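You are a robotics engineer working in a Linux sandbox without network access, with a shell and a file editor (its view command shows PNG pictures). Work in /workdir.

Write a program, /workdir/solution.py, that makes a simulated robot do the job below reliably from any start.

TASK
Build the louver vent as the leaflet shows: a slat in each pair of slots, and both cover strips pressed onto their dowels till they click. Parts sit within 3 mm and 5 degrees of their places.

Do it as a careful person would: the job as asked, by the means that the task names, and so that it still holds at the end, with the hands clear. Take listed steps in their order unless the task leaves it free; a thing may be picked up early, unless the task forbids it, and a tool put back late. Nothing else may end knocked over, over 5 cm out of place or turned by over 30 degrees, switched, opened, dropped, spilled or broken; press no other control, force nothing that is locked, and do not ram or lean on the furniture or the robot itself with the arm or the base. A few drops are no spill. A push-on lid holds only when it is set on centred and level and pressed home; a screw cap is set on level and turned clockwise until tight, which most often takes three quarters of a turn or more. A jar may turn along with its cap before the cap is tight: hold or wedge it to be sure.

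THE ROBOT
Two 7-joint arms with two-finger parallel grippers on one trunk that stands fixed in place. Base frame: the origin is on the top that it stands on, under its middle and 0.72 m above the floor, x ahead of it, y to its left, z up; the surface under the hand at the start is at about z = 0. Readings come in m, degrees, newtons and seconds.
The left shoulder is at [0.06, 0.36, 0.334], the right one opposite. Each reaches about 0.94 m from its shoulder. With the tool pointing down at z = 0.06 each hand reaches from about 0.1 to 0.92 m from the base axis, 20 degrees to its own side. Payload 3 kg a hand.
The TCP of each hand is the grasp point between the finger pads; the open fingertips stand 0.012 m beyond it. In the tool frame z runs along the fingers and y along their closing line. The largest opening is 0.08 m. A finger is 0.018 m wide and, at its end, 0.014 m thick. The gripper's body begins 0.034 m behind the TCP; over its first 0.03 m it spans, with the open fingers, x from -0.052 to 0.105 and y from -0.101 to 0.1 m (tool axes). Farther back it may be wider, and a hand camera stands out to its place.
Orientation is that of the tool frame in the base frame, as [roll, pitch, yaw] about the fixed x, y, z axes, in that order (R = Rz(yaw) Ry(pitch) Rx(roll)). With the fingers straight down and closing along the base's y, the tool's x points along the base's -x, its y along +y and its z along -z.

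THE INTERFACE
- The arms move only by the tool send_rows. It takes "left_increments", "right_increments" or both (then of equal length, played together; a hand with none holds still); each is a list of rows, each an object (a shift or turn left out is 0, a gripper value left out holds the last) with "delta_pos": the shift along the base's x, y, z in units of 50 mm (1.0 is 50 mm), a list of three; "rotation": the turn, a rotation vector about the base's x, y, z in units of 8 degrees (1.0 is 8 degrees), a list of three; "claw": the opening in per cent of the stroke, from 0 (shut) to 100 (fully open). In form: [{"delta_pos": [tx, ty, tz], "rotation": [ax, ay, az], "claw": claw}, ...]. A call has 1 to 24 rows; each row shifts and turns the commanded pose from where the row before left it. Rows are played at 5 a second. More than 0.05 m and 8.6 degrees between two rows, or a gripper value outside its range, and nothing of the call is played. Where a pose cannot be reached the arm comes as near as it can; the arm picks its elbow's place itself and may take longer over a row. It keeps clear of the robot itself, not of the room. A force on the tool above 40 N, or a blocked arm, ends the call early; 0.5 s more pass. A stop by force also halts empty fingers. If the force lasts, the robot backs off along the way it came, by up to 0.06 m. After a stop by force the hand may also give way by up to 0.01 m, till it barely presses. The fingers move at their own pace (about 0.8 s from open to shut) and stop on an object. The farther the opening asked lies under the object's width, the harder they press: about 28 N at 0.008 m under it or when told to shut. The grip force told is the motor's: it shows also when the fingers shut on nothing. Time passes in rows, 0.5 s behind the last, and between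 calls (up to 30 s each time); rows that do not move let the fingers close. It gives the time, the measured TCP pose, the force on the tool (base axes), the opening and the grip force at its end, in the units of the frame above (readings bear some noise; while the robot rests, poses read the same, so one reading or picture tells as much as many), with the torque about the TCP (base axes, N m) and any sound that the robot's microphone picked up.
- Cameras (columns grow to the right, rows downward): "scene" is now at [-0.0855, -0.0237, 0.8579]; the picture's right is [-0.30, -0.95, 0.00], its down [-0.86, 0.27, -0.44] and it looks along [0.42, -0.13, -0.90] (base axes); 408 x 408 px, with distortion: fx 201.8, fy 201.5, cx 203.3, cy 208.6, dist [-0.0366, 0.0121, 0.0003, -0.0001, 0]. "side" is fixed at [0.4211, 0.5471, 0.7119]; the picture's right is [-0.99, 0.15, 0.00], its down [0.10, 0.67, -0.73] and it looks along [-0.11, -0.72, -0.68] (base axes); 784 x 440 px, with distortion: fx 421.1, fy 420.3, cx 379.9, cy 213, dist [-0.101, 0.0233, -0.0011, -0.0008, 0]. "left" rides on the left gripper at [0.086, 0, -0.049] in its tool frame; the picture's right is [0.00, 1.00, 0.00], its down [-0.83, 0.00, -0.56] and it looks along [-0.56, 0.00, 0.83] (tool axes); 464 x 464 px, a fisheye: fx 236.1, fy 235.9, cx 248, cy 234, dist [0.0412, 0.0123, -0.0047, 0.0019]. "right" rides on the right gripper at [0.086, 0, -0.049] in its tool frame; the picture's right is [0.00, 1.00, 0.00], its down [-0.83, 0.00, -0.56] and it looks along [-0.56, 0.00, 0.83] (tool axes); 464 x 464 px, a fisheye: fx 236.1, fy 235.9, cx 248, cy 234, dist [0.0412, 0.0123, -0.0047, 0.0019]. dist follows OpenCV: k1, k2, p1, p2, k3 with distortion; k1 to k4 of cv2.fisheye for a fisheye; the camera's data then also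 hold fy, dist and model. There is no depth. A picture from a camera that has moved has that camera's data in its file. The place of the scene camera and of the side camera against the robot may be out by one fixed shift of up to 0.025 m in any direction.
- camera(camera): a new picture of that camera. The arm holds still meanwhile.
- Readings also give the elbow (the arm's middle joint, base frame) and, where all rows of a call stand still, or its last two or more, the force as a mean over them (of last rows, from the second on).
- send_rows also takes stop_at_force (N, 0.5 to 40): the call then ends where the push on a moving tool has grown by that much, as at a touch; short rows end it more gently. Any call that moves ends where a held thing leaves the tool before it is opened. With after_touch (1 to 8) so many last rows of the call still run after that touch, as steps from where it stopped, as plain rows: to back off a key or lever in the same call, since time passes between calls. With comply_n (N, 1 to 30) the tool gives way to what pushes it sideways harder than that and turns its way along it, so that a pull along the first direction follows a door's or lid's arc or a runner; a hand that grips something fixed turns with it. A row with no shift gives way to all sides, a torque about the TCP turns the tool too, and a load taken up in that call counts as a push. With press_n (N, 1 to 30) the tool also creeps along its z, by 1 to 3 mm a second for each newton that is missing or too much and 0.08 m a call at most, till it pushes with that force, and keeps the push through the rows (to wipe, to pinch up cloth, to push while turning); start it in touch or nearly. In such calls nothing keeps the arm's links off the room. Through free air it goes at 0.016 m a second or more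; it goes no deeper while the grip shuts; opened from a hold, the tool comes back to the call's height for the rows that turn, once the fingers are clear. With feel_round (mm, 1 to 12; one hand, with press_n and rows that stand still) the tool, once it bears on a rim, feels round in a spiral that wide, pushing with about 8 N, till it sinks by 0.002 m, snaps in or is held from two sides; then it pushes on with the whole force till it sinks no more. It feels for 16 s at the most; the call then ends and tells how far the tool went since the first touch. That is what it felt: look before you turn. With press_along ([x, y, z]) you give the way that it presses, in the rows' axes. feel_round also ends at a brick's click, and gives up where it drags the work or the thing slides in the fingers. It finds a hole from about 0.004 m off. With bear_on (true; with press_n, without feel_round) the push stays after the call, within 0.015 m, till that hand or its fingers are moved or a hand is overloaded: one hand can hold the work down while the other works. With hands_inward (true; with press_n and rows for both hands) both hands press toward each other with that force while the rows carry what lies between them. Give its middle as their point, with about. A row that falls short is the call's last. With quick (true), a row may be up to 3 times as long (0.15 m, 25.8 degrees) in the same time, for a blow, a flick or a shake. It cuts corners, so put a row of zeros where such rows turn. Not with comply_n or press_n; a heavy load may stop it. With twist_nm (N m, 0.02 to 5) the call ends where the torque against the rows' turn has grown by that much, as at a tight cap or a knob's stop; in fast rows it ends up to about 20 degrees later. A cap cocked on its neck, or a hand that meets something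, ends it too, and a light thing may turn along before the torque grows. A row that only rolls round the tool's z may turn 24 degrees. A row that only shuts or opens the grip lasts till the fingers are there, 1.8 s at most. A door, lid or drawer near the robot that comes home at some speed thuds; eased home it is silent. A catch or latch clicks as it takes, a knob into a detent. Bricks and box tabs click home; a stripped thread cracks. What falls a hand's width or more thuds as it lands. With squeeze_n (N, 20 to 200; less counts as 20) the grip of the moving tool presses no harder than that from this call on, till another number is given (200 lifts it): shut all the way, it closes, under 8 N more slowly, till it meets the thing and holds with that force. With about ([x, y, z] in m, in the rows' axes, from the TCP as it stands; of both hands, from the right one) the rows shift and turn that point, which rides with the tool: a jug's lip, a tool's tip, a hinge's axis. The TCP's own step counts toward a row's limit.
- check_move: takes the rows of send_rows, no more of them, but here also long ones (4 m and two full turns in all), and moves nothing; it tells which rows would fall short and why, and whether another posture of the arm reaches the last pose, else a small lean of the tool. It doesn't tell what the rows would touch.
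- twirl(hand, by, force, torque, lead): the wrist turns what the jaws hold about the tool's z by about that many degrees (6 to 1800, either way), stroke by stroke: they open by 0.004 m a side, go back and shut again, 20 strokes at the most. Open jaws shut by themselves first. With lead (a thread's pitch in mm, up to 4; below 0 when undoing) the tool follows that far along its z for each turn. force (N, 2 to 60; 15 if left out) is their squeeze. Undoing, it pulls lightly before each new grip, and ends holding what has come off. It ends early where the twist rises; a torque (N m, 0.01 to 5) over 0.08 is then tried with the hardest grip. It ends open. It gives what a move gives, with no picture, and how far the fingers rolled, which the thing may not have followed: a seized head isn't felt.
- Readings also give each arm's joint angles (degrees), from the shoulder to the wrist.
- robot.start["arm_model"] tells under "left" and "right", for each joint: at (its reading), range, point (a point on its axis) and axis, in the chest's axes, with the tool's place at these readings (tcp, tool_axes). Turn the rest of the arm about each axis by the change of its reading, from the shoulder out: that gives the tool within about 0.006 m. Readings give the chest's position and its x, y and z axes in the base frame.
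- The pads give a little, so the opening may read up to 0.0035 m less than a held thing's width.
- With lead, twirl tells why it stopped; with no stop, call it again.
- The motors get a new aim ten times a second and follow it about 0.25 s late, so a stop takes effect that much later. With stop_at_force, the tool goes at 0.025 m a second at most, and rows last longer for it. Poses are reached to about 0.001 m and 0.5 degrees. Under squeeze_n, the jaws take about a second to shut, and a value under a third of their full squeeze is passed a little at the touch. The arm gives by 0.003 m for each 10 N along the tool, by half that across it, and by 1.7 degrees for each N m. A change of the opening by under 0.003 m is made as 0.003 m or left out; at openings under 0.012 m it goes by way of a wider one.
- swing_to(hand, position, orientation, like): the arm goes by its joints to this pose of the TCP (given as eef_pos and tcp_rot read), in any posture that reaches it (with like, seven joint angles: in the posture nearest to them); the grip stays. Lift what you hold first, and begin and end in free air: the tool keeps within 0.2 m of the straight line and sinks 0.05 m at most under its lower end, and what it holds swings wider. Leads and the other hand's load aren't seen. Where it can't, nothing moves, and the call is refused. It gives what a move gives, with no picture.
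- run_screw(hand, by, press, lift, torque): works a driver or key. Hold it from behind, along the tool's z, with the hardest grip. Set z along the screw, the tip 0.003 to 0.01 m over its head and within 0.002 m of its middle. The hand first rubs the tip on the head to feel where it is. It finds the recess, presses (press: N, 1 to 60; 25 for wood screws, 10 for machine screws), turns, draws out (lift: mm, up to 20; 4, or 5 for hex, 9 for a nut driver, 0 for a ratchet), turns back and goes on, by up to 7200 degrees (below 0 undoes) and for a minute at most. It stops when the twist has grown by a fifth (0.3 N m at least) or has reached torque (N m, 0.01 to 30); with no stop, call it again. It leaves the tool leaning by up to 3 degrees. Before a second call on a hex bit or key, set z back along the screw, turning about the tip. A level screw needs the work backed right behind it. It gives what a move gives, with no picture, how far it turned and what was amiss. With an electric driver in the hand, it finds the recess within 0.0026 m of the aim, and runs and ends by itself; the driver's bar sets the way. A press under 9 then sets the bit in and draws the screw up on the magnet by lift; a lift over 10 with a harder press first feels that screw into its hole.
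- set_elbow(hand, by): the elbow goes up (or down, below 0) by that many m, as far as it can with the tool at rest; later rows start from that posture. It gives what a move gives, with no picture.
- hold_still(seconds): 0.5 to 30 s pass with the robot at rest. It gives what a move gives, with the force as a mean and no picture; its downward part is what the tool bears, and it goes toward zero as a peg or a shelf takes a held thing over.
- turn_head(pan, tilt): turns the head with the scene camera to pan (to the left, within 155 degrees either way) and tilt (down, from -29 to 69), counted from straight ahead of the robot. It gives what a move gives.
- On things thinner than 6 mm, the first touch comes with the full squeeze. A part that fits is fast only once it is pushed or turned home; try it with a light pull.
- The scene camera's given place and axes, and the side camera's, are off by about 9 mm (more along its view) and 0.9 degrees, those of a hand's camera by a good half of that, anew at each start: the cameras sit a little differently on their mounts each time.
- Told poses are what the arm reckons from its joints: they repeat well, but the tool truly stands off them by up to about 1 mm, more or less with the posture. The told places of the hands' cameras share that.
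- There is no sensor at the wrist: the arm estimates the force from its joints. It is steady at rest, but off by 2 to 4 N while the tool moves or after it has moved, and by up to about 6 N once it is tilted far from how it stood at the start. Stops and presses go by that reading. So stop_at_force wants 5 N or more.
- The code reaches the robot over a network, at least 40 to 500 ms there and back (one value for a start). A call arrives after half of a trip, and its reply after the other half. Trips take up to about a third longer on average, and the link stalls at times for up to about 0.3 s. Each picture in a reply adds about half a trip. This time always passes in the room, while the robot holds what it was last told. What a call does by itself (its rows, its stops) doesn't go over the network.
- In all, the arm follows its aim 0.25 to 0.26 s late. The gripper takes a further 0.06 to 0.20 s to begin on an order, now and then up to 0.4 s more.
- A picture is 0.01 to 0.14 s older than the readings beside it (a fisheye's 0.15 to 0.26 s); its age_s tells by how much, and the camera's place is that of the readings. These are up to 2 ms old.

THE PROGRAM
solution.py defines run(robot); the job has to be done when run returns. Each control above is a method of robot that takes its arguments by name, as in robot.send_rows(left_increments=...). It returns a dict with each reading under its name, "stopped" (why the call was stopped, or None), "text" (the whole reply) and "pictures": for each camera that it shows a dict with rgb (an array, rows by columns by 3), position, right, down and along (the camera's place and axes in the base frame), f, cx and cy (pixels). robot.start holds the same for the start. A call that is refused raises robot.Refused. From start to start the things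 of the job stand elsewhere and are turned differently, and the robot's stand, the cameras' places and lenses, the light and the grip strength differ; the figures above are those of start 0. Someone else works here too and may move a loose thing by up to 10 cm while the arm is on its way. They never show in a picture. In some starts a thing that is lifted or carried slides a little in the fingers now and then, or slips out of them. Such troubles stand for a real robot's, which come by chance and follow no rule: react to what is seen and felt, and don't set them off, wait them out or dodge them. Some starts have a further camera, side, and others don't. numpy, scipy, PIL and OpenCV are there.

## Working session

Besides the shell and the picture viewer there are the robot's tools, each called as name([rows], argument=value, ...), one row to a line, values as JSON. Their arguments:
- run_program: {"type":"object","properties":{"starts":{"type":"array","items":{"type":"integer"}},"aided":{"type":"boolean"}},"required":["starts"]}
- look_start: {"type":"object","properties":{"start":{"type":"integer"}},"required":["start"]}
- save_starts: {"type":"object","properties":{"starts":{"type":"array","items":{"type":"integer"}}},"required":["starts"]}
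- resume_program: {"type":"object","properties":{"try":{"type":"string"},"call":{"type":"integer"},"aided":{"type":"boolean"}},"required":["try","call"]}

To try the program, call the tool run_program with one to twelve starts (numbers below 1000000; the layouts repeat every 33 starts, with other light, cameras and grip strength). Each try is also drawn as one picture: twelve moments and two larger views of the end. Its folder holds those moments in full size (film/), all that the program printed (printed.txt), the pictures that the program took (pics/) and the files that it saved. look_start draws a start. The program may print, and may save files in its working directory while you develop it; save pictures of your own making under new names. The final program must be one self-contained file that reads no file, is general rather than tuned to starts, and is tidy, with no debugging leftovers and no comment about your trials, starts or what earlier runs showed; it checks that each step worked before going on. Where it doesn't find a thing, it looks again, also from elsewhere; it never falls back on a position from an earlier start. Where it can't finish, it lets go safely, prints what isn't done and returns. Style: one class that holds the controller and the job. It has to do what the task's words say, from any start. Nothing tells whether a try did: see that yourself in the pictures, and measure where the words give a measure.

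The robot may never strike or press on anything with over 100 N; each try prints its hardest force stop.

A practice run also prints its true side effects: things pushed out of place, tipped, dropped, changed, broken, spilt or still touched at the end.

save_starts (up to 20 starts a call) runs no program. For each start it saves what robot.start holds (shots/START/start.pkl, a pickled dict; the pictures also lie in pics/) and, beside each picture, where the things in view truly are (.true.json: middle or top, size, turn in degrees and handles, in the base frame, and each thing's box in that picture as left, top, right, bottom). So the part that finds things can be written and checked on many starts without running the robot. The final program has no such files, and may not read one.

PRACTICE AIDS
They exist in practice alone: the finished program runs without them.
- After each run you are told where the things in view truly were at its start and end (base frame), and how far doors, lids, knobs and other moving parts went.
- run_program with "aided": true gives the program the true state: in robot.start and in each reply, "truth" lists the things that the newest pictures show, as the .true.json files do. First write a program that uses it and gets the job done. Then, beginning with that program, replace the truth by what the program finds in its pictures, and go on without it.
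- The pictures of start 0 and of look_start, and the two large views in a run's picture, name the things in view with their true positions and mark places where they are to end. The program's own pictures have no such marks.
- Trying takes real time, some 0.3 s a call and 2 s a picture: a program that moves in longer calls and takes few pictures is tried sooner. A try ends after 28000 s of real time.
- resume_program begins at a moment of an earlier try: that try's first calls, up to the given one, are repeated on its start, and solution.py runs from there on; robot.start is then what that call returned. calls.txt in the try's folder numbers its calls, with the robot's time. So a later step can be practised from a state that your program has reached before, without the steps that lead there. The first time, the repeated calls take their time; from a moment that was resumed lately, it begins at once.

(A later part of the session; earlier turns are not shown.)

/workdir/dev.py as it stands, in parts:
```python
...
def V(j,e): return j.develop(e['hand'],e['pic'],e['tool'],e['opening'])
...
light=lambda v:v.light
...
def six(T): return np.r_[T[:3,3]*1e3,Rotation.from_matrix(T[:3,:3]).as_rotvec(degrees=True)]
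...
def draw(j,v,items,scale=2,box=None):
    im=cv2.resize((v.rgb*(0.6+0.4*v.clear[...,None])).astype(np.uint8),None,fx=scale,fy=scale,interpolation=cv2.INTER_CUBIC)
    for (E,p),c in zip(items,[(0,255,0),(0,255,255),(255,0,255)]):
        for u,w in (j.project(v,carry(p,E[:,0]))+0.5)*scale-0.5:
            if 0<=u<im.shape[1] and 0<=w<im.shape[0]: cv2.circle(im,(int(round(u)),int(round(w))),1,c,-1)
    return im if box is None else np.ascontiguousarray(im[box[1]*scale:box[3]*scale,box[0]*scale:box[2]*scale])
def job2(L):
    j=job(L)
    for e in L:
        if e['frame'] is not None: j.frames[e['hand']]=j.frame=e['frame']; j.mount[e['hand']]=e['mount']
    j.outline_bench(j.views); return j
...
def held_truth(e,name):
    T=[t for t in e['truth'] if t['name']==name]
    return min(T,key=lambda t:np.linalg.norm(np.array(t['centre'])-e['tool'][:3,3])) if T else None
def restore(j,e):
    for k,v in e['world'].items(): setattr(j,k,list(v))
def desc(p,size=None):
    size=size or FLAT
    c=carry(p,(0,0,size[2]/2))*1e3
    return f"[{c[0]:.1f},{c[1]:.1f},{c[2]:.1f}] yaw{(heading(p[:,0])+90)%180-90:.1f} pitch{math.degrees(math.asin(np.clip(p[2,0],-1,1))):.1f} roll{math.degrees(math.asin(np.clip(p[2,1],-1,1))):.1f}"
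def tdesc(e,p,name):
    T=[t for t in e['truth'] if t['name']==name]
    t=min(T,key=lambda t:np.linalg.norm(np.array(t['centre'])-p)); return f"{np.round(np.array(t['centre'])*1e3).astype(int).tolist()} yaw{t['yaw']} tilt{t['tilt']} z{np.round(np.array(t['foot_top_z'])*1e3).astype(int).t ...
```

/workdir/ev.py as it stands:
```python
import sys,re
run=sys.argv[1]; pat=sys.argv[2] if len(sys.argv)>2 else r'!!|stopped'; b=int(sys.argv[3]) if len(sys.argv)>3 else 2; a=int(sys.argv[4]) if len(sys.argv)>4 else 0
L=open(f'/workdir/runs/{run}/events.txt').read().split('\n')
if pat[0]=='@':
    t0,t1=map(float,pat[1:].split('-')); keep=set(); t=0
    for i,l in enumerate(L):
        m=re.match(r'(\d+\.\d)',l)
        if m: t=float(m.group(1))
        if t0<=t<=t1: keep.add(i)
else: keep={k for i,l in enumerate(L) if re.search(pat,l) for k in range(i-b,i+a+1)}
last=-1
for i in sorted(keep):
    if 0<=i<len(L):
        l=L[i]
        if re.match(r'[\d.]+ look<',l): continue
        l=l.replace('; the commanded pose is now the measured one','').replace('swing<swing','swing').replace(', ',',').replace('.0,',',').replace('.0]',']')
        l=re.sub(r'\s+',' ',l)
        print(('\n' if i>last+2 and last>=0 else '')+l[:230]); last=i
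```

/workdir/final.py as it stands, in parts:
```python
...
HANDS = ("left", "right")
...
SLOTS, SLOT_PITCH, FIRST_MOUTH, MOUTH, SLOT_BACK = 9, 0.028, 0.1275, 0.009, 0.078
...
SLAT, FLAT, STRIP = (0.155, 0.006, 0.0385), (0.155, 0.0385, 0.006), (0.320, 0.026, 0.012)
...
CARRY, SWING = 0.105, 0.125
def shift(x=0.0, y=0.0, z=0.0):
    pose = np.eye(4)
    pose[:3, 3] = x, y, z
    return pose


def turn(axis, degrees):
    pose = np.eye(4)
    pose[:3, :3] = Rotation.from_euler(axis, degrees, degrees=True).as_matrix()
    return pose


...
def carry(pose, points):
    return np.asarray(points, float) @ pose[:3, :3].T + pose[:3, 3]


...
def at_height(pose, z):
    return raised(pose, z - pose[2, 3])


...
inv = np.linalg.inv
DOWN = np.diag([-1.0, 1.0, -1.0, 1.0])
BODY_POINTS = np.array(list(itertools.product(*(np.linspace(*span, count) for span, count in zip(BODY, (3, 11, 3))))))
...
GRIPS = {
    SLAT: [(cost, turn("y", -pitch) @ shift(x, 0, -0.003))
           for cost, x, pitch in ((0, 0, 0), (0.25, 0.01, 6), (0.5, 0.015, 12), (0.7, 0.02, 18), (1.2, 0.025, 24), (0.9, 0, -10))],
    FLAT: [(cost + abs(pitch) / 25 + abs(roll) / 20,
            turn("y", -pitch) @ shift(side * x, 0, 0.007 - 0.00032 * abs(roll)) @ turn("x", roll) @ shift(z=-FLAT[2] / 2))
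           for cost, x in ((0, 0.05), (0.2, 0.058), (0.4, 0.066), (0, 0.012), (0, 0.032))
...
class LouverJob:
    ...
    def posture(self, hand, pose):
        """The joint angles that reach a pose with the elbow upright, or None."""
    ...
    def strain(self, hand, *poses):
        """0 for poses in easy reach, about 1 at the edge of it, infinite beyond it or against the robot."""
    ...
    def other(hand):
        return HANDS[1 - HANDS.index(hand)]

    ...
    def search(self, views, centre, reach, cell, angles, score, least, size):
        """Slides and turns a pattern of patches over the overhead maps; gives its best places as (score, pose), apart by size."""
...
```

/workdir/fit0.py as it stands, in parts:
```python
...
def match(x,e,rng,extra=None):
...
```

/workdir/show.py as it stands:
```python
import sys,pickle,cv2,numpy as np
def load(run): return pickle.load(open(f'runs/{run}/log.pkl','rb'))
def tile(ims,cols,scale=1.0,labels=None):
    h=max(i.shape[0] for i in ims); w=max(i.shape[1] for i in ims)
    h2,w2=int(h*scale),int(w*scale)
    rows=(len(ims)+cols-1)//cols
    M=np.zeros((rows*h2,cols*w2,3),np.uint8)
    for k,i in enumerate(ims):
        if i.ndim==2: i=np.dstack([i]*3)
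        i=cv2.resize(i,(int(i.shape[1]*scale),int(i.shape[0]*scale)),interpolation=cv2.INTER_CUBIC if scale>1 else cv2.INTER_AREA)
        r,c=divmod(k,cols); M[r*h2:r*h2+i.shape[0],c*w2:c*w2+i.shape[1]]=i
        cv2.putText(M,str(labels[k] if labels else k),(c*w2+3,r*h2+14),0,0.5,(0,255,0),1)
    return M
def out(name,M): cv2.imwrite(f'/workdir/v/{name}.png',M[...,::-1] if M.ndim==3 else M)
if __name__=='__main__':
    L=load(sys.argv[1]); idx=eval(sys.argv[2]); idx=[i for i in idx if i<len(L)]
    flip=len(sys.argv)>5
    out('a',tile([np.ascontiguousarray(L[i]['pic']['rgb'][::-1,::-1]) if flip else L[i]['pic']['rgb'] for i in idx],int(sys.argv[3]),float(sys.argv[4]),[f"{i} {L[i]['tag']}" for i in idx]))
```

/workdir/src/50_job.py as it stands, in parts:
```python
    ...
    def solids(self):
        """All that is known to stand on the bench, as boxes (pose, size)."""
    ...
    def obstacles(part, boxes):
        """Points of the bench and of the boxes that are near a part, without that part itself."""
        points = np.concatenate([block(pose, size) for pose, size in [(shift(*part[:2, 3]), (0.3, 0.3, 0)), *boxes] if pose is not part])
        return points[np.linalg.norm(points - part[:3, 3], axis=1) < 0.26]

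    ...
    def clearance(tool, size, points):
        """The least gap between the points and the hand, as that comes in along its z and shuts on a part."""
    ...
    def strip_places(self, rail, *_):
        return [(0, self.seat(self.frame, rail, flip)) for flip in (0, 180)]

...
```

```bash
cd /workdir && cat > q14.py <<'E'
from dev import *
L=load('033_start15'); j=job2(L); e=L[-1]; restore(j,e); print(e['tag'],[desc(s,STRIP) for s in j.strips])
s=min(j.strips,key=lambda p:p[0,3]); j.strips=[s]
pts=j.obstacles(s,j.solids())
for (rank,grip),flip in itertools.product(GRIPS[STRIP],(0,180)):
    g=s@turn('z',flip)@inv(grip)
    st=[j.strain(h,g,at_height(g,SWING)) for h in HANDS]
    pl=[[round(min(j.strain(h,p@inv(grip)),9),1) for _,p in j.strip_places(-1)] for h in HANDS]
    if min(st)<9: print(round(rank,1),flip,np.round(g[:3,3]*1e3),'pitch',round(math.degrees(math.asin(g[2,0]))),'gap',round(j.clearance(g,STRIP,pts)*1e3),np.round(st,2),np.array(pl).tolist())
print(j.arm['left'].limits, j.arm['left'].points, j.arm['right'].shoulder)
E
python3 q14.py; python3 ev.py 033_start15 @938-960 | cut -c1-230 | head -24
```

```text
present ['[126.3,112.5,6.0] yaw-74.0 pitch0.0 roll0.0']
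0.0 180 [112. 161.  14.] pitch 0 gap 6 [ inf 0.93] [[0.3, 9.0], [9.0, 0.1]]
0.4 180 [112. 161.  15.] pitch -10 gap 6 [ inf 0.78] [[0.4, 1.0], [0.9, 0.4]]
0.3 180 [107. 180.  14.] pitch 0 gap 6 [ inf 0.91] [[0.3, 9.0], [9.0, 0.2]]
0.7 180 [107. 180.  15.] pitch -10 gap 6 [ inf 0.76] [[0.4, 0.9], [0.9, 0.4]]
0.5 180 [103. 194.  14.] pitch 0 gap 6 [ inf 0.89] [[0.4, 9.0], [9.0, 0.2]]
0.9 180 [103. 194.  15.] pitch -10 gap 6 [ inf 0.75] [[0.4, 0.9], [0.9, 0.4]]
0.8 180 [ 99. 209.  14.] pitch 0 gap 6 [ inf 0.87] [[0.4, 9.0], [9.0, 0.3]]
1.1 180 [ 99. 209.  15.] pitch -10 gap 6 [ inf 0.75] [[0.4, 0.9], [0.9, 0.4]]
[[-164.  164.]
 [ -99.   99.]
 [-164.  164.]
 [   6.  174.]
 [-164.  164.]
 [ -33.  179.]
 [-209.  119.]] [[0.06 0.36 0.33]
 [0.06 0.36 0.33]
 [0.1  0.35 0.65]
 [0.18 0.32 0.63]
 [0.55 0.2  0.56]
 [0.55 0.2  0.56]
 [0.63 0.18 0.45]] [ 0.06 -0.36  0.33]
939.6 bear<press_strip<build_strips r [477.4,20.2,60.3] [-179.9,0.2,-90.1] F=[-1.7,-2.4,29.9] o=0.0 q=[42,29,0,123,0,27,-48] ['heard: snap']
940.4 move<lift_off<press_strip r [474.4,18,75.8] [179.6,-0.4,-90.1] F=[0.5,1.1,-1.1] o=0.0 q=[42,27,0,124,0,30,-47] 
941.7 grip<fetch<fetch_strip r [474.5,18.1,75.8] [179.6,-0.3,-90.1] F=[0.4,1.2,-1.3] o=0.0339 q=[42,27,0,124,0,30,-47] 
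943.3 move<withdraw<travel r [395.6,18.7,125.6] [179.8,-0.3,-90.1] F=[2.9,0.5,-1.4] o=0.0339 q=[46,13,3,136,-1,31,-40] 
947.8 swing<travel<fetch r [112,160.6,124.6] [179.8,0.1,105.8] F=[0.9,1.2,0.8] o=0.0339 q=[80,16,5,133,-3,32,-200] 
949.0 move<travel<fetch r [112.2,160.9,91.2] [179.8,0.2,105.8] F=[0.4,-0.8,-0.3] o=0.0339 q=[79,20,5,132,-4,27,-199] ["right hand out of reach,approached as far as the arm can: row 3 (row 3: the arm would meet the robot's body; sh
!! travel x
949.9 grip<fetch<fetch_strip r [112.2,160.9,91.3] [179.8,0.1,105.8] F=[0.2,-0.9,-0.1] o=0.0339 q=[79,20,5,132,-4,27,-199] 
951.1 move<withdraw<travel r [112.6,160.5,125.3] [179.8,0.1,105.7] F=[-0.2,0.9,-1.5] o=0.0339 q=[78,16,6,133,-3,32,-199] 
952.2 swing<travel<fetch r [166.1,160.3,124.6] [-179.9,10,105.9] F=[0.8,-0.4,-0.7] o=0.0339 q=[79,20,1,124,-6,45,-202] 
953.0 move<travel<fetch r [143.2,160.5,125] [179.9,9.9,105.9] F=[2.7,0.2,0] o=0.0339 q=[80,19,2,125,-7,45,-199] ['right hand out of reach,approached as far as the arm can: row 1 (row 1: the arm would meet the other arm; short by 0
!! travel x
954.0 grip<fetch<fetch_strip r [143.3,160.5,125] [-180,9.9,105.9] F=[3,0.4,0] o=0.0339 q=[80,19,2,125,-7,45,-199] 
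955.2 move<withdraw<travel r [178.9,160.3,124.8] [-179.9,9.9,106] F=[0.6,1,-1.4] o=0.0339 q=[77,20,1,124,-7,45,-202] 
!! swing failed right [0.107 0.18 0.125]
!! ['it found no way there; nothing moved']
956.2 swing<travel<fetch r [142.6,170.5,124.8] [179.7,4.9,105.8] F=[1.1,-0.1,-1.5] o=0.0339 q=[78,19,4,127,-6,39,-200] 
!! swing failed right [0.107 0.18 0.125]
!! ['it found no way there; nothing moved']
!! travel x
957.2 grip<fetch<fetch_strip r [142.8,170.3,124.6] [179.8,4.9,105.8] F=[1,0.2,-1.4] o=0.0339 q=[78,19,4,127,-5,39,-200] 
!! swing failed right [0.148 0.18 0.125]
!! ['it found no way there; nothing moved']
!! swing failed right [0.145 0.175 0.125]
```

View /workdir/runs/033_start15/film.png

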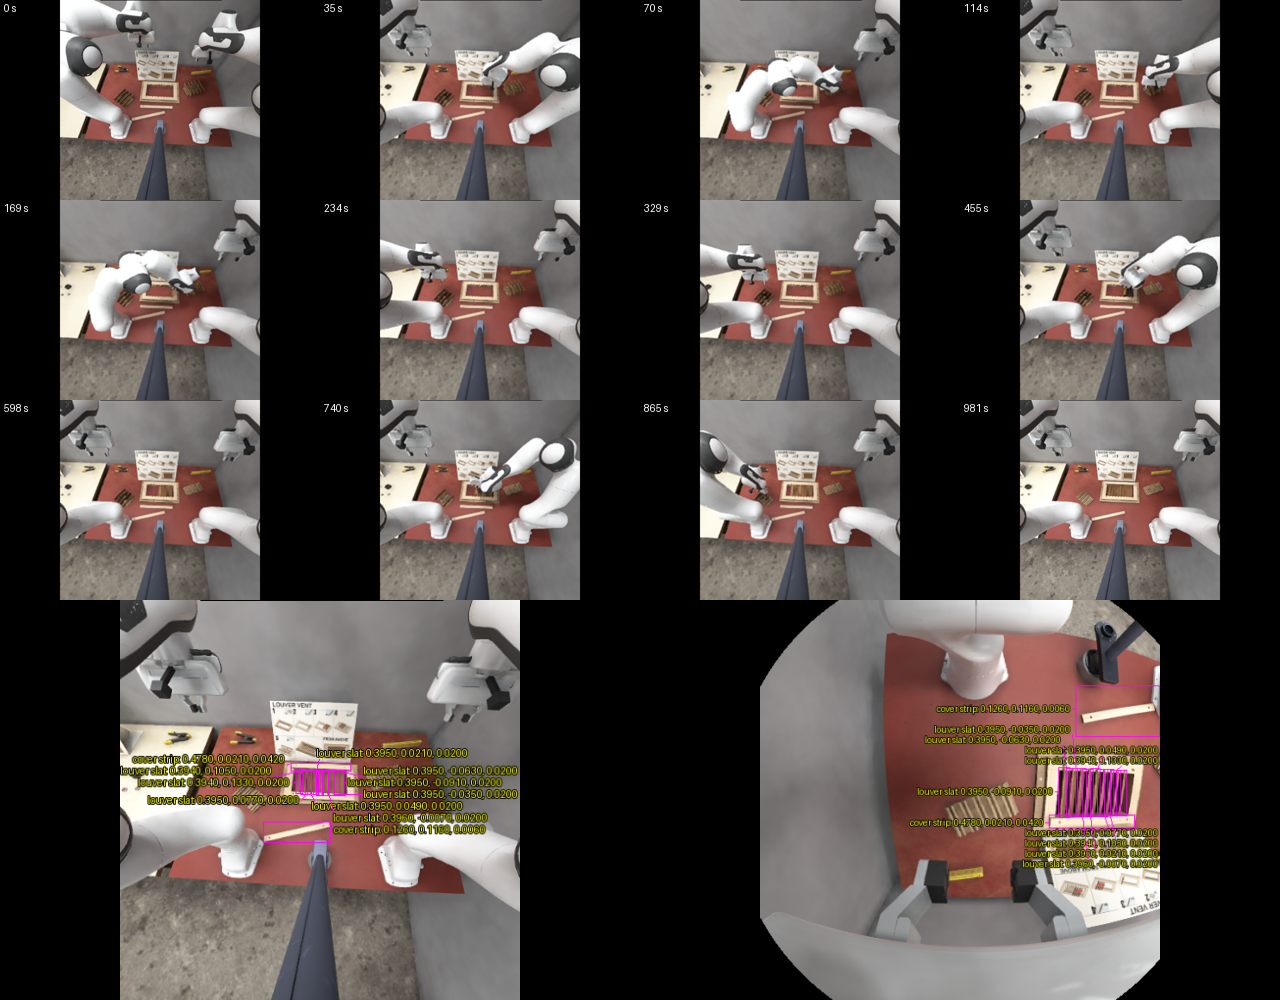

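```bash
cd /workdir && cat > q15.py <<'E'
from dev import *
import re
j=job2(load('033_start15'))
rows=[]
for f in sorted(glob.glob('/workdir/runs/0[123]*/events.txt')):
    for l in open(f):
        m=re.match(r'[\d.]+ (\S+) (\w) \[(.*?)\] \[(.*?)\].*q=\[(.*?)\](.*)',l)
        if m and m[2] in 'lr':
            p=eval('['+m[3]+']')
            if p[0]>200: continue
            h='left' if m[2]=='l' else 'right'; pose=shift(*np.array(p)/1e3)@turn('xyz',eval('['+m[4]+']'))
            w=carry(pose,(0,0,-0.21)); fa=np.linspace(j.arm[h].shoulder,w,20); d=np.hypot(fa[:,0],fa[:,1]).min()
            o=np.linalg.norm((w-j.arm[j.other(h)].shoulder)[:2])
            b=carry(pose,BODY_POINTS); bd=np.hypot(b[:,0],b[:,1]).min()
            rows.append((round(d*1e3),round(o*1e3),round(bd*1e3),m[2],np.round(p).astype(int).tolist(),m[5],'REACH '+m[6].split('(row')[1][3:45] if 'reach' in m[6] else '',f.split('/')[3][4:]))
seen=set()
for r in sorted(rows):
    k=(r[7],r[3],bool(r[6]))
    if k not in seen and (r[0]<125 or r[2]<75 or r[6]) and (r[4][2]<40 or r[6]): seen.add(k); print(*r)
E
python3 q15.py
```

```text
57 299 59 l [96, -88, 38] 86, 22, -5, 144, -58, 9, 61  start10
72 224 101 l [77, -136, 34] 58, 30, 25, 134, -34, 22, -160  start16
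81 262 80 l [116, -92, 37] 74, 23, 7, 142, -34, 20, 33  start9
85 269 91 l [115, -128, 19] 89, 29, -9, 140, -32, 1, -76  start13
85 384 46 r [95, -94, 17] 71, 14, 9, 163, -23, 23, 2  start22
95 205 105 r [112, 161, 91] 79, 20, 5, 132, -4, 27, -199 REACH  the arm would meet the robot's body; shor start15
96 217 102 l [112, -148, 13] 80, 31, 3, 132, -6, 17, -190  start30
100 179 140 l [123, -191, 124] 81, 20, 3, 126, -2, 34, -19 REACH  the arm would meet the other arm; short b start28
103 187 151 l [171, -151, 125] 77, 18, 4, 127, -21, 44, -94 REACH  the arm would meet the other arm; short b start13
106 271 86 l [119, -95, 35] 75, 23, 6, 143, -10, 14, 12  start11
116 239 87 l [139, -134, 102] 138, 28, -53, 135, 41, 35, 118 REACH : the arm would meet the robot's body; sho start30
120 263 64 r [139, 73, 31] 76, 23, 3, 140, -6, 27, -2  start3
123 278 100 r [142, 94, 13] 74, 27, 4, 142, -9, 12, -166  start12
123 377 46 r [136, -82, 38] 68, 10, 7, 162, -21, 28, -5  start23
126 289 58 r [134, 48, 15] 75, 23, 4, 144, -3, 22, 7  start24
127 354 42 r [61, 14, 170] 71, -10, 14, 157, 36, 40, 56 REACH  the arm would meet the robot's body; shor start13
128 288 60 r [138, 49, 36] 74, 20, 4, 145, -2, 26, 5  start6
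130 373 51 l [148, 75, 37] 58, 12, 14, 160, -27, 29, -5  start21
135 310 60 r [153, 64, 34] 73, 21, 3, 148, -6, 12, -11  start17
141 355 51 l [161, 18, 15] 70, 19, 1, 155, -26, 16, -15  start14
149 378 57 l [163, 42, 36] 68, 13, 2, 160, -22, 17, -15  start8
150 371 64 r [171, -31, 36] 67, 14, 2, 158, -26, 17, -18  start18
152 351 66 l [169, 12, 35] 69, 15, 2, 154, -15, 20, -10  start26
154 406 60 l [144, 108, 17] 65, 14, 5, 164, -16, 23, 1  start19
156 334 64 l [168, -9, 15] 70, 21, 2, 149, -6, 20, 0  start27
160 399 57 l [159, 27, 13] 71, 19, -1, 161, -11, 0, -21  start20
162 416 57 r [156, -45, 33] 68, 13, 2, 166, -15, 1, -12  start29
```

```bash
cd /workdir && cat > q16.py <<'E'
from dev import *
j=job2(load('033_start15'))
for x,z,p in ((0.28,0.5,20),(0.28,0.66,20),(0.28,0.68,35),(0.25,0.66,35),(0.3,0.7,40)):
    pose=shift(0.06+x,0.36,z)@DOWN@turn('y',p); print(x,z,p,j.posture('left',pose),j.strain('left',pose),carry(pose,(0,0,-0.21)))
P=[]
for s in range(33):
    d=pickle.load(open(f'shots/{s}/start.pkl','rb'))
    if 'side' in d['pictures']: P.append(np.round(d['pictures']['side']['position'],2).tolist())
print(P)
print(np.array([[d['left_eef_pos'][2],d['right_eef_pos'][2],d['left_elbow'][0],d['right_elbow'][0]] for d in (pickle.load(open(f'shots/{s}/start.pkl','rb')) for s in range(33))]).T)
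E
python3 q16.py; for r in 033_start15 033_start22 033_start26 033_start29; do grep -B6 'entered x' runs/$r/events.txt | grep -E 'short|end_shift|look#' | tr -s ' ' | tr '\n' ' '; echo; done
```

```text
0.28 0.5 20 [  0.04 -35.31   0.   124.92   0.01 110.39   0.04] 0.0 [0.41 0.36 0.7 ]
0.28 0.66 20 [  0.04 -23.74   0.    90.35   0.01 133.38   0.04] 0.0 [0.41 0.36 0.86]
0.28 0.68 35 [  0.03 -11.91   0.    76.39   0.03 150.51   0.05] 0.05913912341155007 [0.46 0.36 0.85]
0.25 0.66 35 [  0.03 -19.67   0.    87.66   0.03 147.     0.05] 0.0 [0.43 0.36 0.83]
0.3 0.7 40 [  0.03  -1.66   0.    61.82   0.04 159.83   0.05] 0.4247416489751282 [0.49 0.36 0.86]
[[0.42, 0.55, 0.71], [0.35, 0.85, 0.71], [0.58, 0.59, 0.85], [0.32, 0.76, 0.75], [0.14, 0.72, 0.77], [0.32, 0.67, 0.83], [0.59, 1.03, 0.8], [0.04, 0.81, 0.72], [0.29, 0.69, 0.72], [0.44, 0.93, 0.84], [0.58, 0.3, 0.93], [0.5, 0.75, 0.63], [0.25, 0.79, 0.71], [0.18, 0.72, 0.7], [0.4, 0.71, 0.64], [0.19, 0.82, 0.64], [-0.34, 0.9, 1.4], [0.2, 1.38, 1.12], [-0.16, 0.74, 1.55], [0.34, 0.6, 0.84], [0.07, 0.77, 0.66], [0.14, 0.71, 0.69], [0.38, 0.82, 0.62], [0.36, 1.01, 1.54], [0.28, 0.95, 1.01], [0.43, 0.69, 0.78], [0.5, 0.61, 0.81], [0.46, 0.62, 0.82], [-0.37, -0.01, 0.66], [0.37, 1.07, 0.96], [0.33, 0.69, 0.8], [0.13, 0.66, 0.85], [0.27, 1.04, 0.87]]
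[[ 0.32  0.26  0.32  0.32  0.29  0.33  0.34  0.33  0.26  0.32  0.29  0.34  0.29  0.29  0.28  0.35  0.27  0.26  0.3   0.28  0.28  0.31  0.35  0.26  0.29  0.28  0.31  0.35  0.27  0.28  0.27  0.35
   0.33]
 [ 0.3   0.3   0.27  0.29  0.31  0.35  0.34  0.33  0.26  0.32  0.35  0.26  0.3   0.31  0.34  0.35  0.35  0.25  0.25  0.32  0.32  0.28  0.3   0.31  0.32  0.32  0.31  0.27  0.29  0.3   0.28  0.32
   0.29]
 [ 0.2   0.06  0.22  0.15  0.18  0.15  0.14 -0.02  0.17  0.2   0.17  0.16  0.16  0.11  0.21  0.18  0.16  0.26  0.2   0.13  0.16  0.15  0.17  0.15  0.15  0.23  0.2   0.22  0.18  0.05  0.21  0.07
   0.2 ]
 [-0.04  0.2   0.11  0.16  0.14  0.15  0.03  0.16  0.08 -0.18 -0.08  0.05  0.09  0.14  0.    0.03  0.08  0.12  0.08  0.09  0.02  0.09  0.16  0.13  0.06  0.08  0.03  0.06  0.02  0.2   0.07  0.07
   0.09]]
83.0 look#14 entered left  end_shift [ 7.1 -0.1 -0.8] 175.8 look#25 entered left  end_shift [ 7.2 -0. -0.7] 267.2 look#36 entered left  end_shift [ 7.2 0. -0.3]  entered: short [ 0.4 2.7 -4.2] 495.8 look#63 entered right  end_shift [-0.1 0. 2.5] 
80.0 look#14 entered left  end_shift [ 6.3 -0.5 -4.2] 207.3 look#29 entered left  end_shift [-3. -0.5 -2.3] 295.2 look#40 entered left  end_shift [-4.2 0.3 9.8]  entered: short [ 0.3 2.2 -5.6] 564.5 look#72 entered right  end_shift [0.1 0. 0. ] 
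440.2 look#57 entered right  end_shift [-1.3 -0.1 -3. ] 
 entered: short [ 0.1 2.8 -3.1] 160.5 look#22 entered left  end_shift [0. 0.4 4.6] 
```

```bash
cd /workdir && cat > q8.py <<'E'
from dev import *
ims=[]
for a in sys.argv[1:]:
    run,k=a.split(':'); k=int(k); L=load(run); j=job2(L); e=L[k]; v=V(j,e)
    E,p0,p1,met=e['fits'][0]; b=max(e['fits'][1::2],key=lambda f:f[3])
    t=held_truth(e,'louver slat')
    home=j.home(e['frame'],e['world']['empty'][0]); mouth=carry(e['frame'],(FIRST_MOUTH-e['world']['empty'][0]*SLOT_PITCH,0,0))*1e3
    print(a,'slot',e['world']['empty'][0],f"{met:.2f} {b[3]:.2f}",'grip',six(inv(e['tool'])@p0).round(),desc(p0,SLAT),'|',tdesc(e,e['tool'][:3,3],'louver slat'),e['state'][e['hand']+'_contact_force'])
    im=draw(j,v,[(E,p0),(E,b[2])],2,(160,0,340,300)); ims.append(im)
out('a',tile(ims,4))
E
python3 q8.py 033_start15:14 033_start15:63 033_start22:14 033_start22:29 033_start22:40 033_start22:72 033_start26:57 033_start29:22
```

```text
033_start15:14 slot 0 0.33 0.93 grip [-0. -0. -3.  0. -0.  0.] [395.3,-112.2,46.7] yaw-0.1 pitch-0.1 roll-29.7 | [396, -113, 47] yaw-90.0 tilt30 z[29, 65] [3.4, 0.1, -1.3]
033_start15:63 slot 4 0.97 0.97 grip [-0.  0. -5. -0.  1.  0.] [394.1,-1.0,50.5] yaw-0.1 pitch-0.2 roll29.0 | [395, 0, 49] yaw-90.0 tilt29 z[28, 71] [-6.3, -4.1, 10.5]
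033_start22:14 slot 0 0.68 0.78 grip [-0. -0. -1. -0.  0.  0.] [394.4,-112.7,45.7] yaw-0.1 pitch0.1 roll-30.8 | [395, -113, 47] yaw-90.0 tilt31 z[29, 65] [0.4, -2.1, -0.2]
033_start22:29 slot 1 0.73 0.72 grip [-1.  0. -1. -0.  0.  0.] [395.2,-84.4,45.4] yaw-0.2 pitch-0.2 roll-31.4 | [396, -85, 47] yaw-90.0 tilt31 z[29, 65] [0.9, -1.9, 0.0]
033_start22:40 slot 1 0.57 0.69 grip [-1. -0. -1. -0.  0.  0.] [395.5,-85.0,46.5] yaw-0.2 pitch0.2 roll-30.9 | [395, -86, 48] yaw-90.0 tilt31 z[30, 66] [0.8, -1.3, 1.2]
033_start22:72 slot 6 1.00 1.00 grip [-0.  1.  1. -0.  0.  1.] [394.8,55.4,52.2] yaw-0.3 pitch0.2 roll32.1 | [395, 54, 51] yaw-90.0 tilt32 z[33, 69] [0.1, 1.3, -0.4]
033_start26:57 slot 8 0.68 0.84 grip [ 20.   0.   3.  -0. -17.   0.] [445.5,63.1,47.8] yaw-0.1 pitch0.2 roll26.0 | [445, 63, 48] yaw-90.0 tilt26 z[29, 66] [0.0, -0.4, 3.0]
033_start29:22 slot 2 0.83 0.84 grip [ 0.  0.  1. -0. -0.  0.] [444.4,-9.4,48.1] yaw-0.0 pitch-0.0 roll-31.9 | [445, -6, 45] yaw-90.0 tilt34 z[27, 62] [-1.2, -2.3, 5.4]
```

View /workdir/v/a.png

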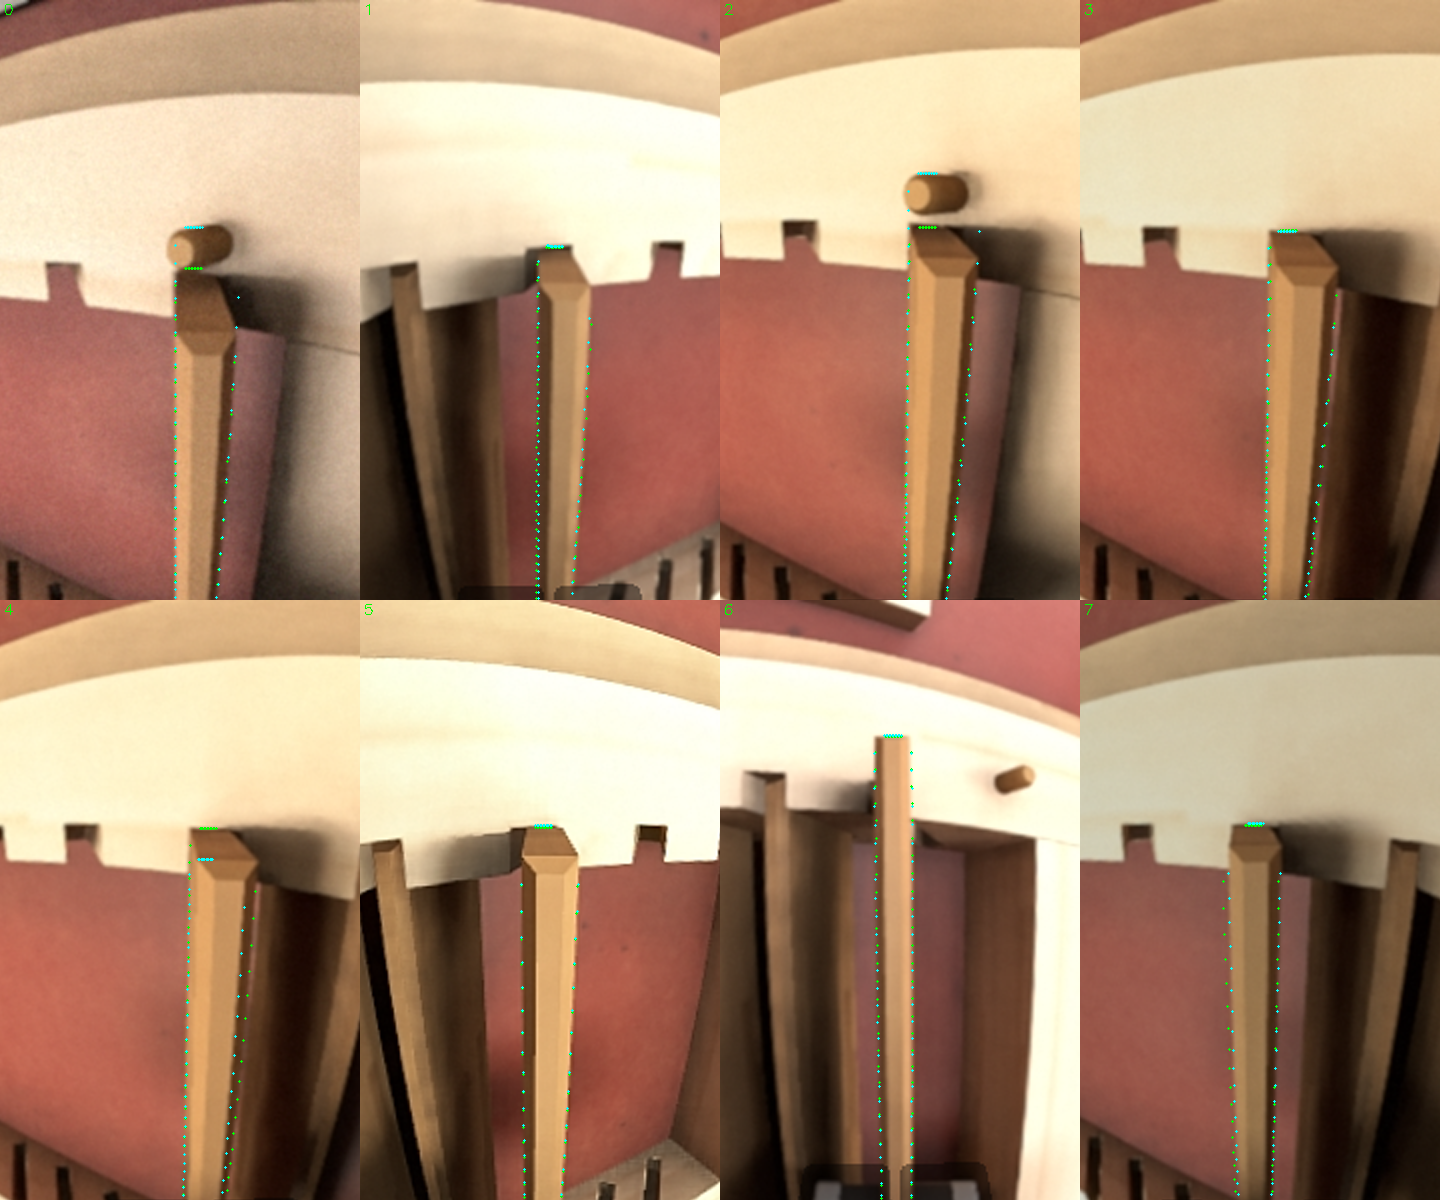

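```bash
cd /workdir && cat > q17.py <<'E'
from dev import *
import re
D=[]
for run in sorted(os.listdir('runs')):
    if int(run[:3])<20 or not os.path.exists(f'runs/{run}/log.pkl'): continue
    L=load(run)
    if not L: continue
    j=job2(L); ev=open(f'runs/{run}/events.txt').read()
    for k,e in enumerate(L):
        if e['tag']=='entered' and e.get('truth') and L[k-1]['tag']=='present' and e['fits']:
            t=held_truth(e,'louver slat'); grip=inv(e['tool'])@e['fits'][0][1]
            m=re.search(r'short \[(.*?)\]\n[\d.]+ look#%d entered'%k,ev); short=np.linalg.norm([float(x) for x in m[1].split()]) if m else -1
            a,b=V(j,L[k-1]),V(j,e)
            span=t['foot_top_z'][1]-t['foot_top_z'][0]; tl=math.radians(t['tilt']); excess=(span-0.0385*math.cos(tl)-0.006*math.sin(tl))*1e3
            D.append(dict(run=run,k=k,hand=e['hand'],mount=j.mount[e['hand']],lens={x:y for x,y in a.lens.items() if x!='rgb'},a=a.light.astype(np.float16),b=b.light.astype(np.float16),grip=grip,excess=excess,top=t['foot_top_z'][1],short=short,F=e['state'][e['hand']+'_contact_force']))
pickle.dump(D,open('entered.pkl','wb')); print(len(D),sorted(round(d['excess']) for d in D)[::-1][:40])
E
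python3 q17.py
```

```text
227 [76, 70, 70, 68, 66, 31, 12, 11, 10, 7, 7, 6, 6, 4, 3, 3, 3, 2, 2, 2, 2, 2, 2, 2, 2, 2, 2, 2, 2, 2, 2, 1, 1, 1, 1, 1, 1, 1, 1, 1]
```

```bash
cd /workdir; ls; cat build.sh; wc -l src/*; cat src/10_head.py
```

```text
__pycache__
aid_full.py
base.py
brief.py
build.sh
bur.py
cal.pkl
col.py
dev.py
e1.py
e2.py
e3.py
ed.py
ent.py
ent2.py
ent3.py
ent4.py
entered.pkl
ev.py
final.py
fit0.py
fm.py
held.py
kin.py
lay.pkl
look1.py
meet.py
mont.py
moved.py
pics
q1.py
q10.py
q11.py
q12.py
q13.py
q14.py
q15.py
q16.py
q17.py
q2.py
q3.py
q4.py
q5.py
q6.py
q7.py
q8.py
q9.py
res.py
runs
shots
show.py
slides.py
solution.py
src
src_v1
st.py
start0
strays.py
summ.py
surveys.pkl
sv.py
t1.py
t2.py
t3.py
t4.py
t5.py
t_hand.py
t_slat.py
t_strip.py
t_survey.py
v
vis0.py
#!/bin/bash
cd /workdir; cat src/10_head.py src/30_arm.py src/40_vision.py src/50_job.py > final.py
if [ "$1" = final ]; then cp final.py solution.py; else cat final.py src/90_dev.py > solution.py; echo "CFG = dict($1)" >> solution.py; fi
python3 -m py_compile solution.py && wc -l final.py; true
  129 src/10_head.py
  232 src/30_arm.py
  289 src/40_vision.py
  730 src/50_job.py
  123 src/90_dev.py
  130 src/aid1.py
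   25 src/exp1.py
   27 src/exp2.py
 1685 total
"""Build the louver vent: nine slats into their slots, then two cover strips onto their dowels.

Poses are 4 x 4 matrices in the base frame, lengths are in m and angles in degrees.
The frame's x runs along its rails, toward the end that the slats lean to; its origin is on the bench.
A loose part's origin is the middle of its upper side, with x along it and z down, like the tool's.
"""
import functools
import itertools
import math
from types import SimpleNamespace

import cv2
import numpy as np
from scipy.spatial.transform import Rotation

HANDS = ("left", "right")

# The frame: half sizes outside and inside, its slots and its dowels.
FRAME_TOP, FRAME_OUT, FRAME_IN = 0.036, (0.177, 0.105), (0.142, 0.070)
SLOTS, SLOT_PITCH, FIRST_MOUTH, MOUTH, SLOT_BACK = 9, 0.028, 0.1275, 0.009, 0.078
DOWEL, DOWEL_X, DOWEL_Y, HOLE = (0.006, 0.006, 0.011), 0.130, 0.083, 0.0068
HOME_X, HOME_Z = 0.112, 0.020
# The parts (a slat on its edge, a slat lying flat, a cover strip): length, width along the closing line, height.
SLAT, FLAT, STRIP = (0.155, 0.006, 0.0385), (0.155, 0.0385, 0.006), (0.320, 0.026, 0.012)
CHAMFER, SLAT_TOP = 0.0015, 0.0505
# The leaflet, which stands like a tent: the depth and the width of its foot, and the height of its sheets.
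LEAFLET = (0.193, 0.42, 0.28)
# A spot on a part that the shut fingertips bear on, to drag it.
SPOT = (0.0, 0.0, 0.0)
# The hand: how far its fingertips stand beyond the TCP, and the box of its body.
FINGERTIP, BODY = 0.012, ((-0.032, 0.032), (-0.101, 0.101), (-0.10, -0.034))
# The TCP's height when it carries a part and when the arm swings.
CARRY, SWING = 0.105, 0.125


def shift(x=0.0, y=0.0, z=0.0):
    pose = np.eye(4)
    pose[:3, 3] = x, y, z
    return pose


def turn(axis, degrees):
    pose = np.eye(4)
    pose[:3, :3] = Rotation.from_euler(axis, degrees, degrees=True).as_matrix()
    return pose


def nudge(step):
    """The pose for a shift (m) followed by a rotation vector (rad), or a stack of such poses."""
    pose = np.tile(np.eye(4), (*step.shape[:-1], 1, 1))
    pose[..., :3, 3], pose[..., :3, :3] = step[..., :3], Rotation.from_rotvec(step[..., 3:]).as_matrix()
    return pose


def rigid(columns, position):
    """The pose at a position whose axes are nearest to these columns."""
    u, _, vt = np.linalg.svd(np.stack(columns, axis=1))
    pose = shift(*position)
    pose[:3, :3] = u @ vt
    return pose


def carry(pose, points):
    return np.asarray(points, float) @ pose[:3, :3].T + pose[:3, 3]


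def between(a, b):
    """The shift and the rotation vector (degrees) from pose a to pose b, in the base's axes."""
    return b[:3, 3] - a[:3, 3], Rotation.from_matrix(b[:3, :3] @ a[:3, :3].T).as_rotvec(degrees=True)


def stepped(pose, move, rotation):
    """A pose after a shift and a turn (degrees) along the base's axes."""
    result = shift(*(pose[:3, 3] + move))
    result[:3, :3] = Rotation.from_rotvec(rotation, degrees=True).as_matrix() @ pose[:3, :3]
    return result


def apart(a, b):
    return tuple(float(np.linalg.norm(v)) for v in between(a, b))


def raised(pose, dz):
    return shift(z=dz) @ pose


def at_height(pose, z):
    return raised(pose, z - pose[2, 3])


def block(pose, size):
    """Points that fill a box whose origin is the middle of its upper side."""
    spans = (-size[0] / 2, size[0] / 2), (-size[1] / 2, size[1] / 2), (0, size[2])
    grid = np.meshgrid(*(np.linspace(low, high, 2 + int((high - low) / 0.007)) for low, high in spans))
    return carry(pose, np.stack(grid, axis=-1).reshape(-1, 3))


def halfway(a, b):
    return stepped(a, *(part / 2 for part in between(a, b)))


def heading(v):
    return math.degrees(math.atan2(v[1], v[0]))


inv = np.linalg.inv
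DOWN = np.diag([-1.0, 1.0, -1.0, 1.0])
BODY_POINTS = np.array(list(itertools.product(*(np.linspace(*span, count) for span, count in zip(BODY, (3, 11, 3))))))
# Blends of (brown, light) in which the edges of a strip, the frame, a held slat and a slat in its stand show best.
LIGHT, PALE, BROWN, WOOD = (0, 1), (-1, 1), (1, 0), (1, 0.5)
# Ways to hold a part, as (cost, its pose in the tool's frame). Pitched and off-centre ones serve near a shoulder.
GRIPS = {
    SLAT: [(cost, turn("y", -pitch) @ shift(x, 0, -0.003))
           for cost, x, pitch in ((0, 0, 0), (0.25, 0.01, 6), (0.5, 0.015, 12), (0.7, 0.02, 18), (1.2, 0.025, 24), (0.9, 0, -10))],
    FLAT: [(cost + abs(pitch) / 25 + abs(roll) / 20,
            turn("y", -pitch) @ shift(side * x, 0, 0.007 - 0.00032 * abs(roll)) @ turn("x", roll) @ shift(z=-FLAT[2] / 2))
           for cost, x in ((0, 0.05), (0.2, 0.058), (0.4, 0.066), (0, 0.012), (0, 0.032))
           for side, pitch, roll in itertools.product((-1, 1), (0, 15, -15), (0, 10, -10, 18, -18))],
    STRIP: [(abs(x - 0.05) * 15 + abs(pitch) / 25, turn("y", -pitch) @ shift(-x, 0, 0.0015 + 0.00016 * abs(pitch)))
            for x in (0.035, 0.05, 0.07, 0.085, 0.1) for pitch in (0, 10, 20, -10) if x > 0.04 or pitch > 0],
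    SPOT: [(abs(x) * 30 + abs(pitch) / 25, turn("y", -pitch) @ shift(z=FINGERTIP) @ turn("z", yaw) @ shift(x))
           for x in (0, -0.025, 0.025) for yaw in (0, 90) for pitch in (0, 15)],
}
# How wide the fingers open for a part, and from how far the hand looks at it before it grips.
OPENING, HOVER = {SLAT: 0.026, FLAT: 0.047, STRIP: 0.034, SPOT: 0.0}, {SLAT: 0.04, FLAT: 0.06, STRIP: 0.06}


class GiveUp(Exception):
    """The job cannot go on."""
```

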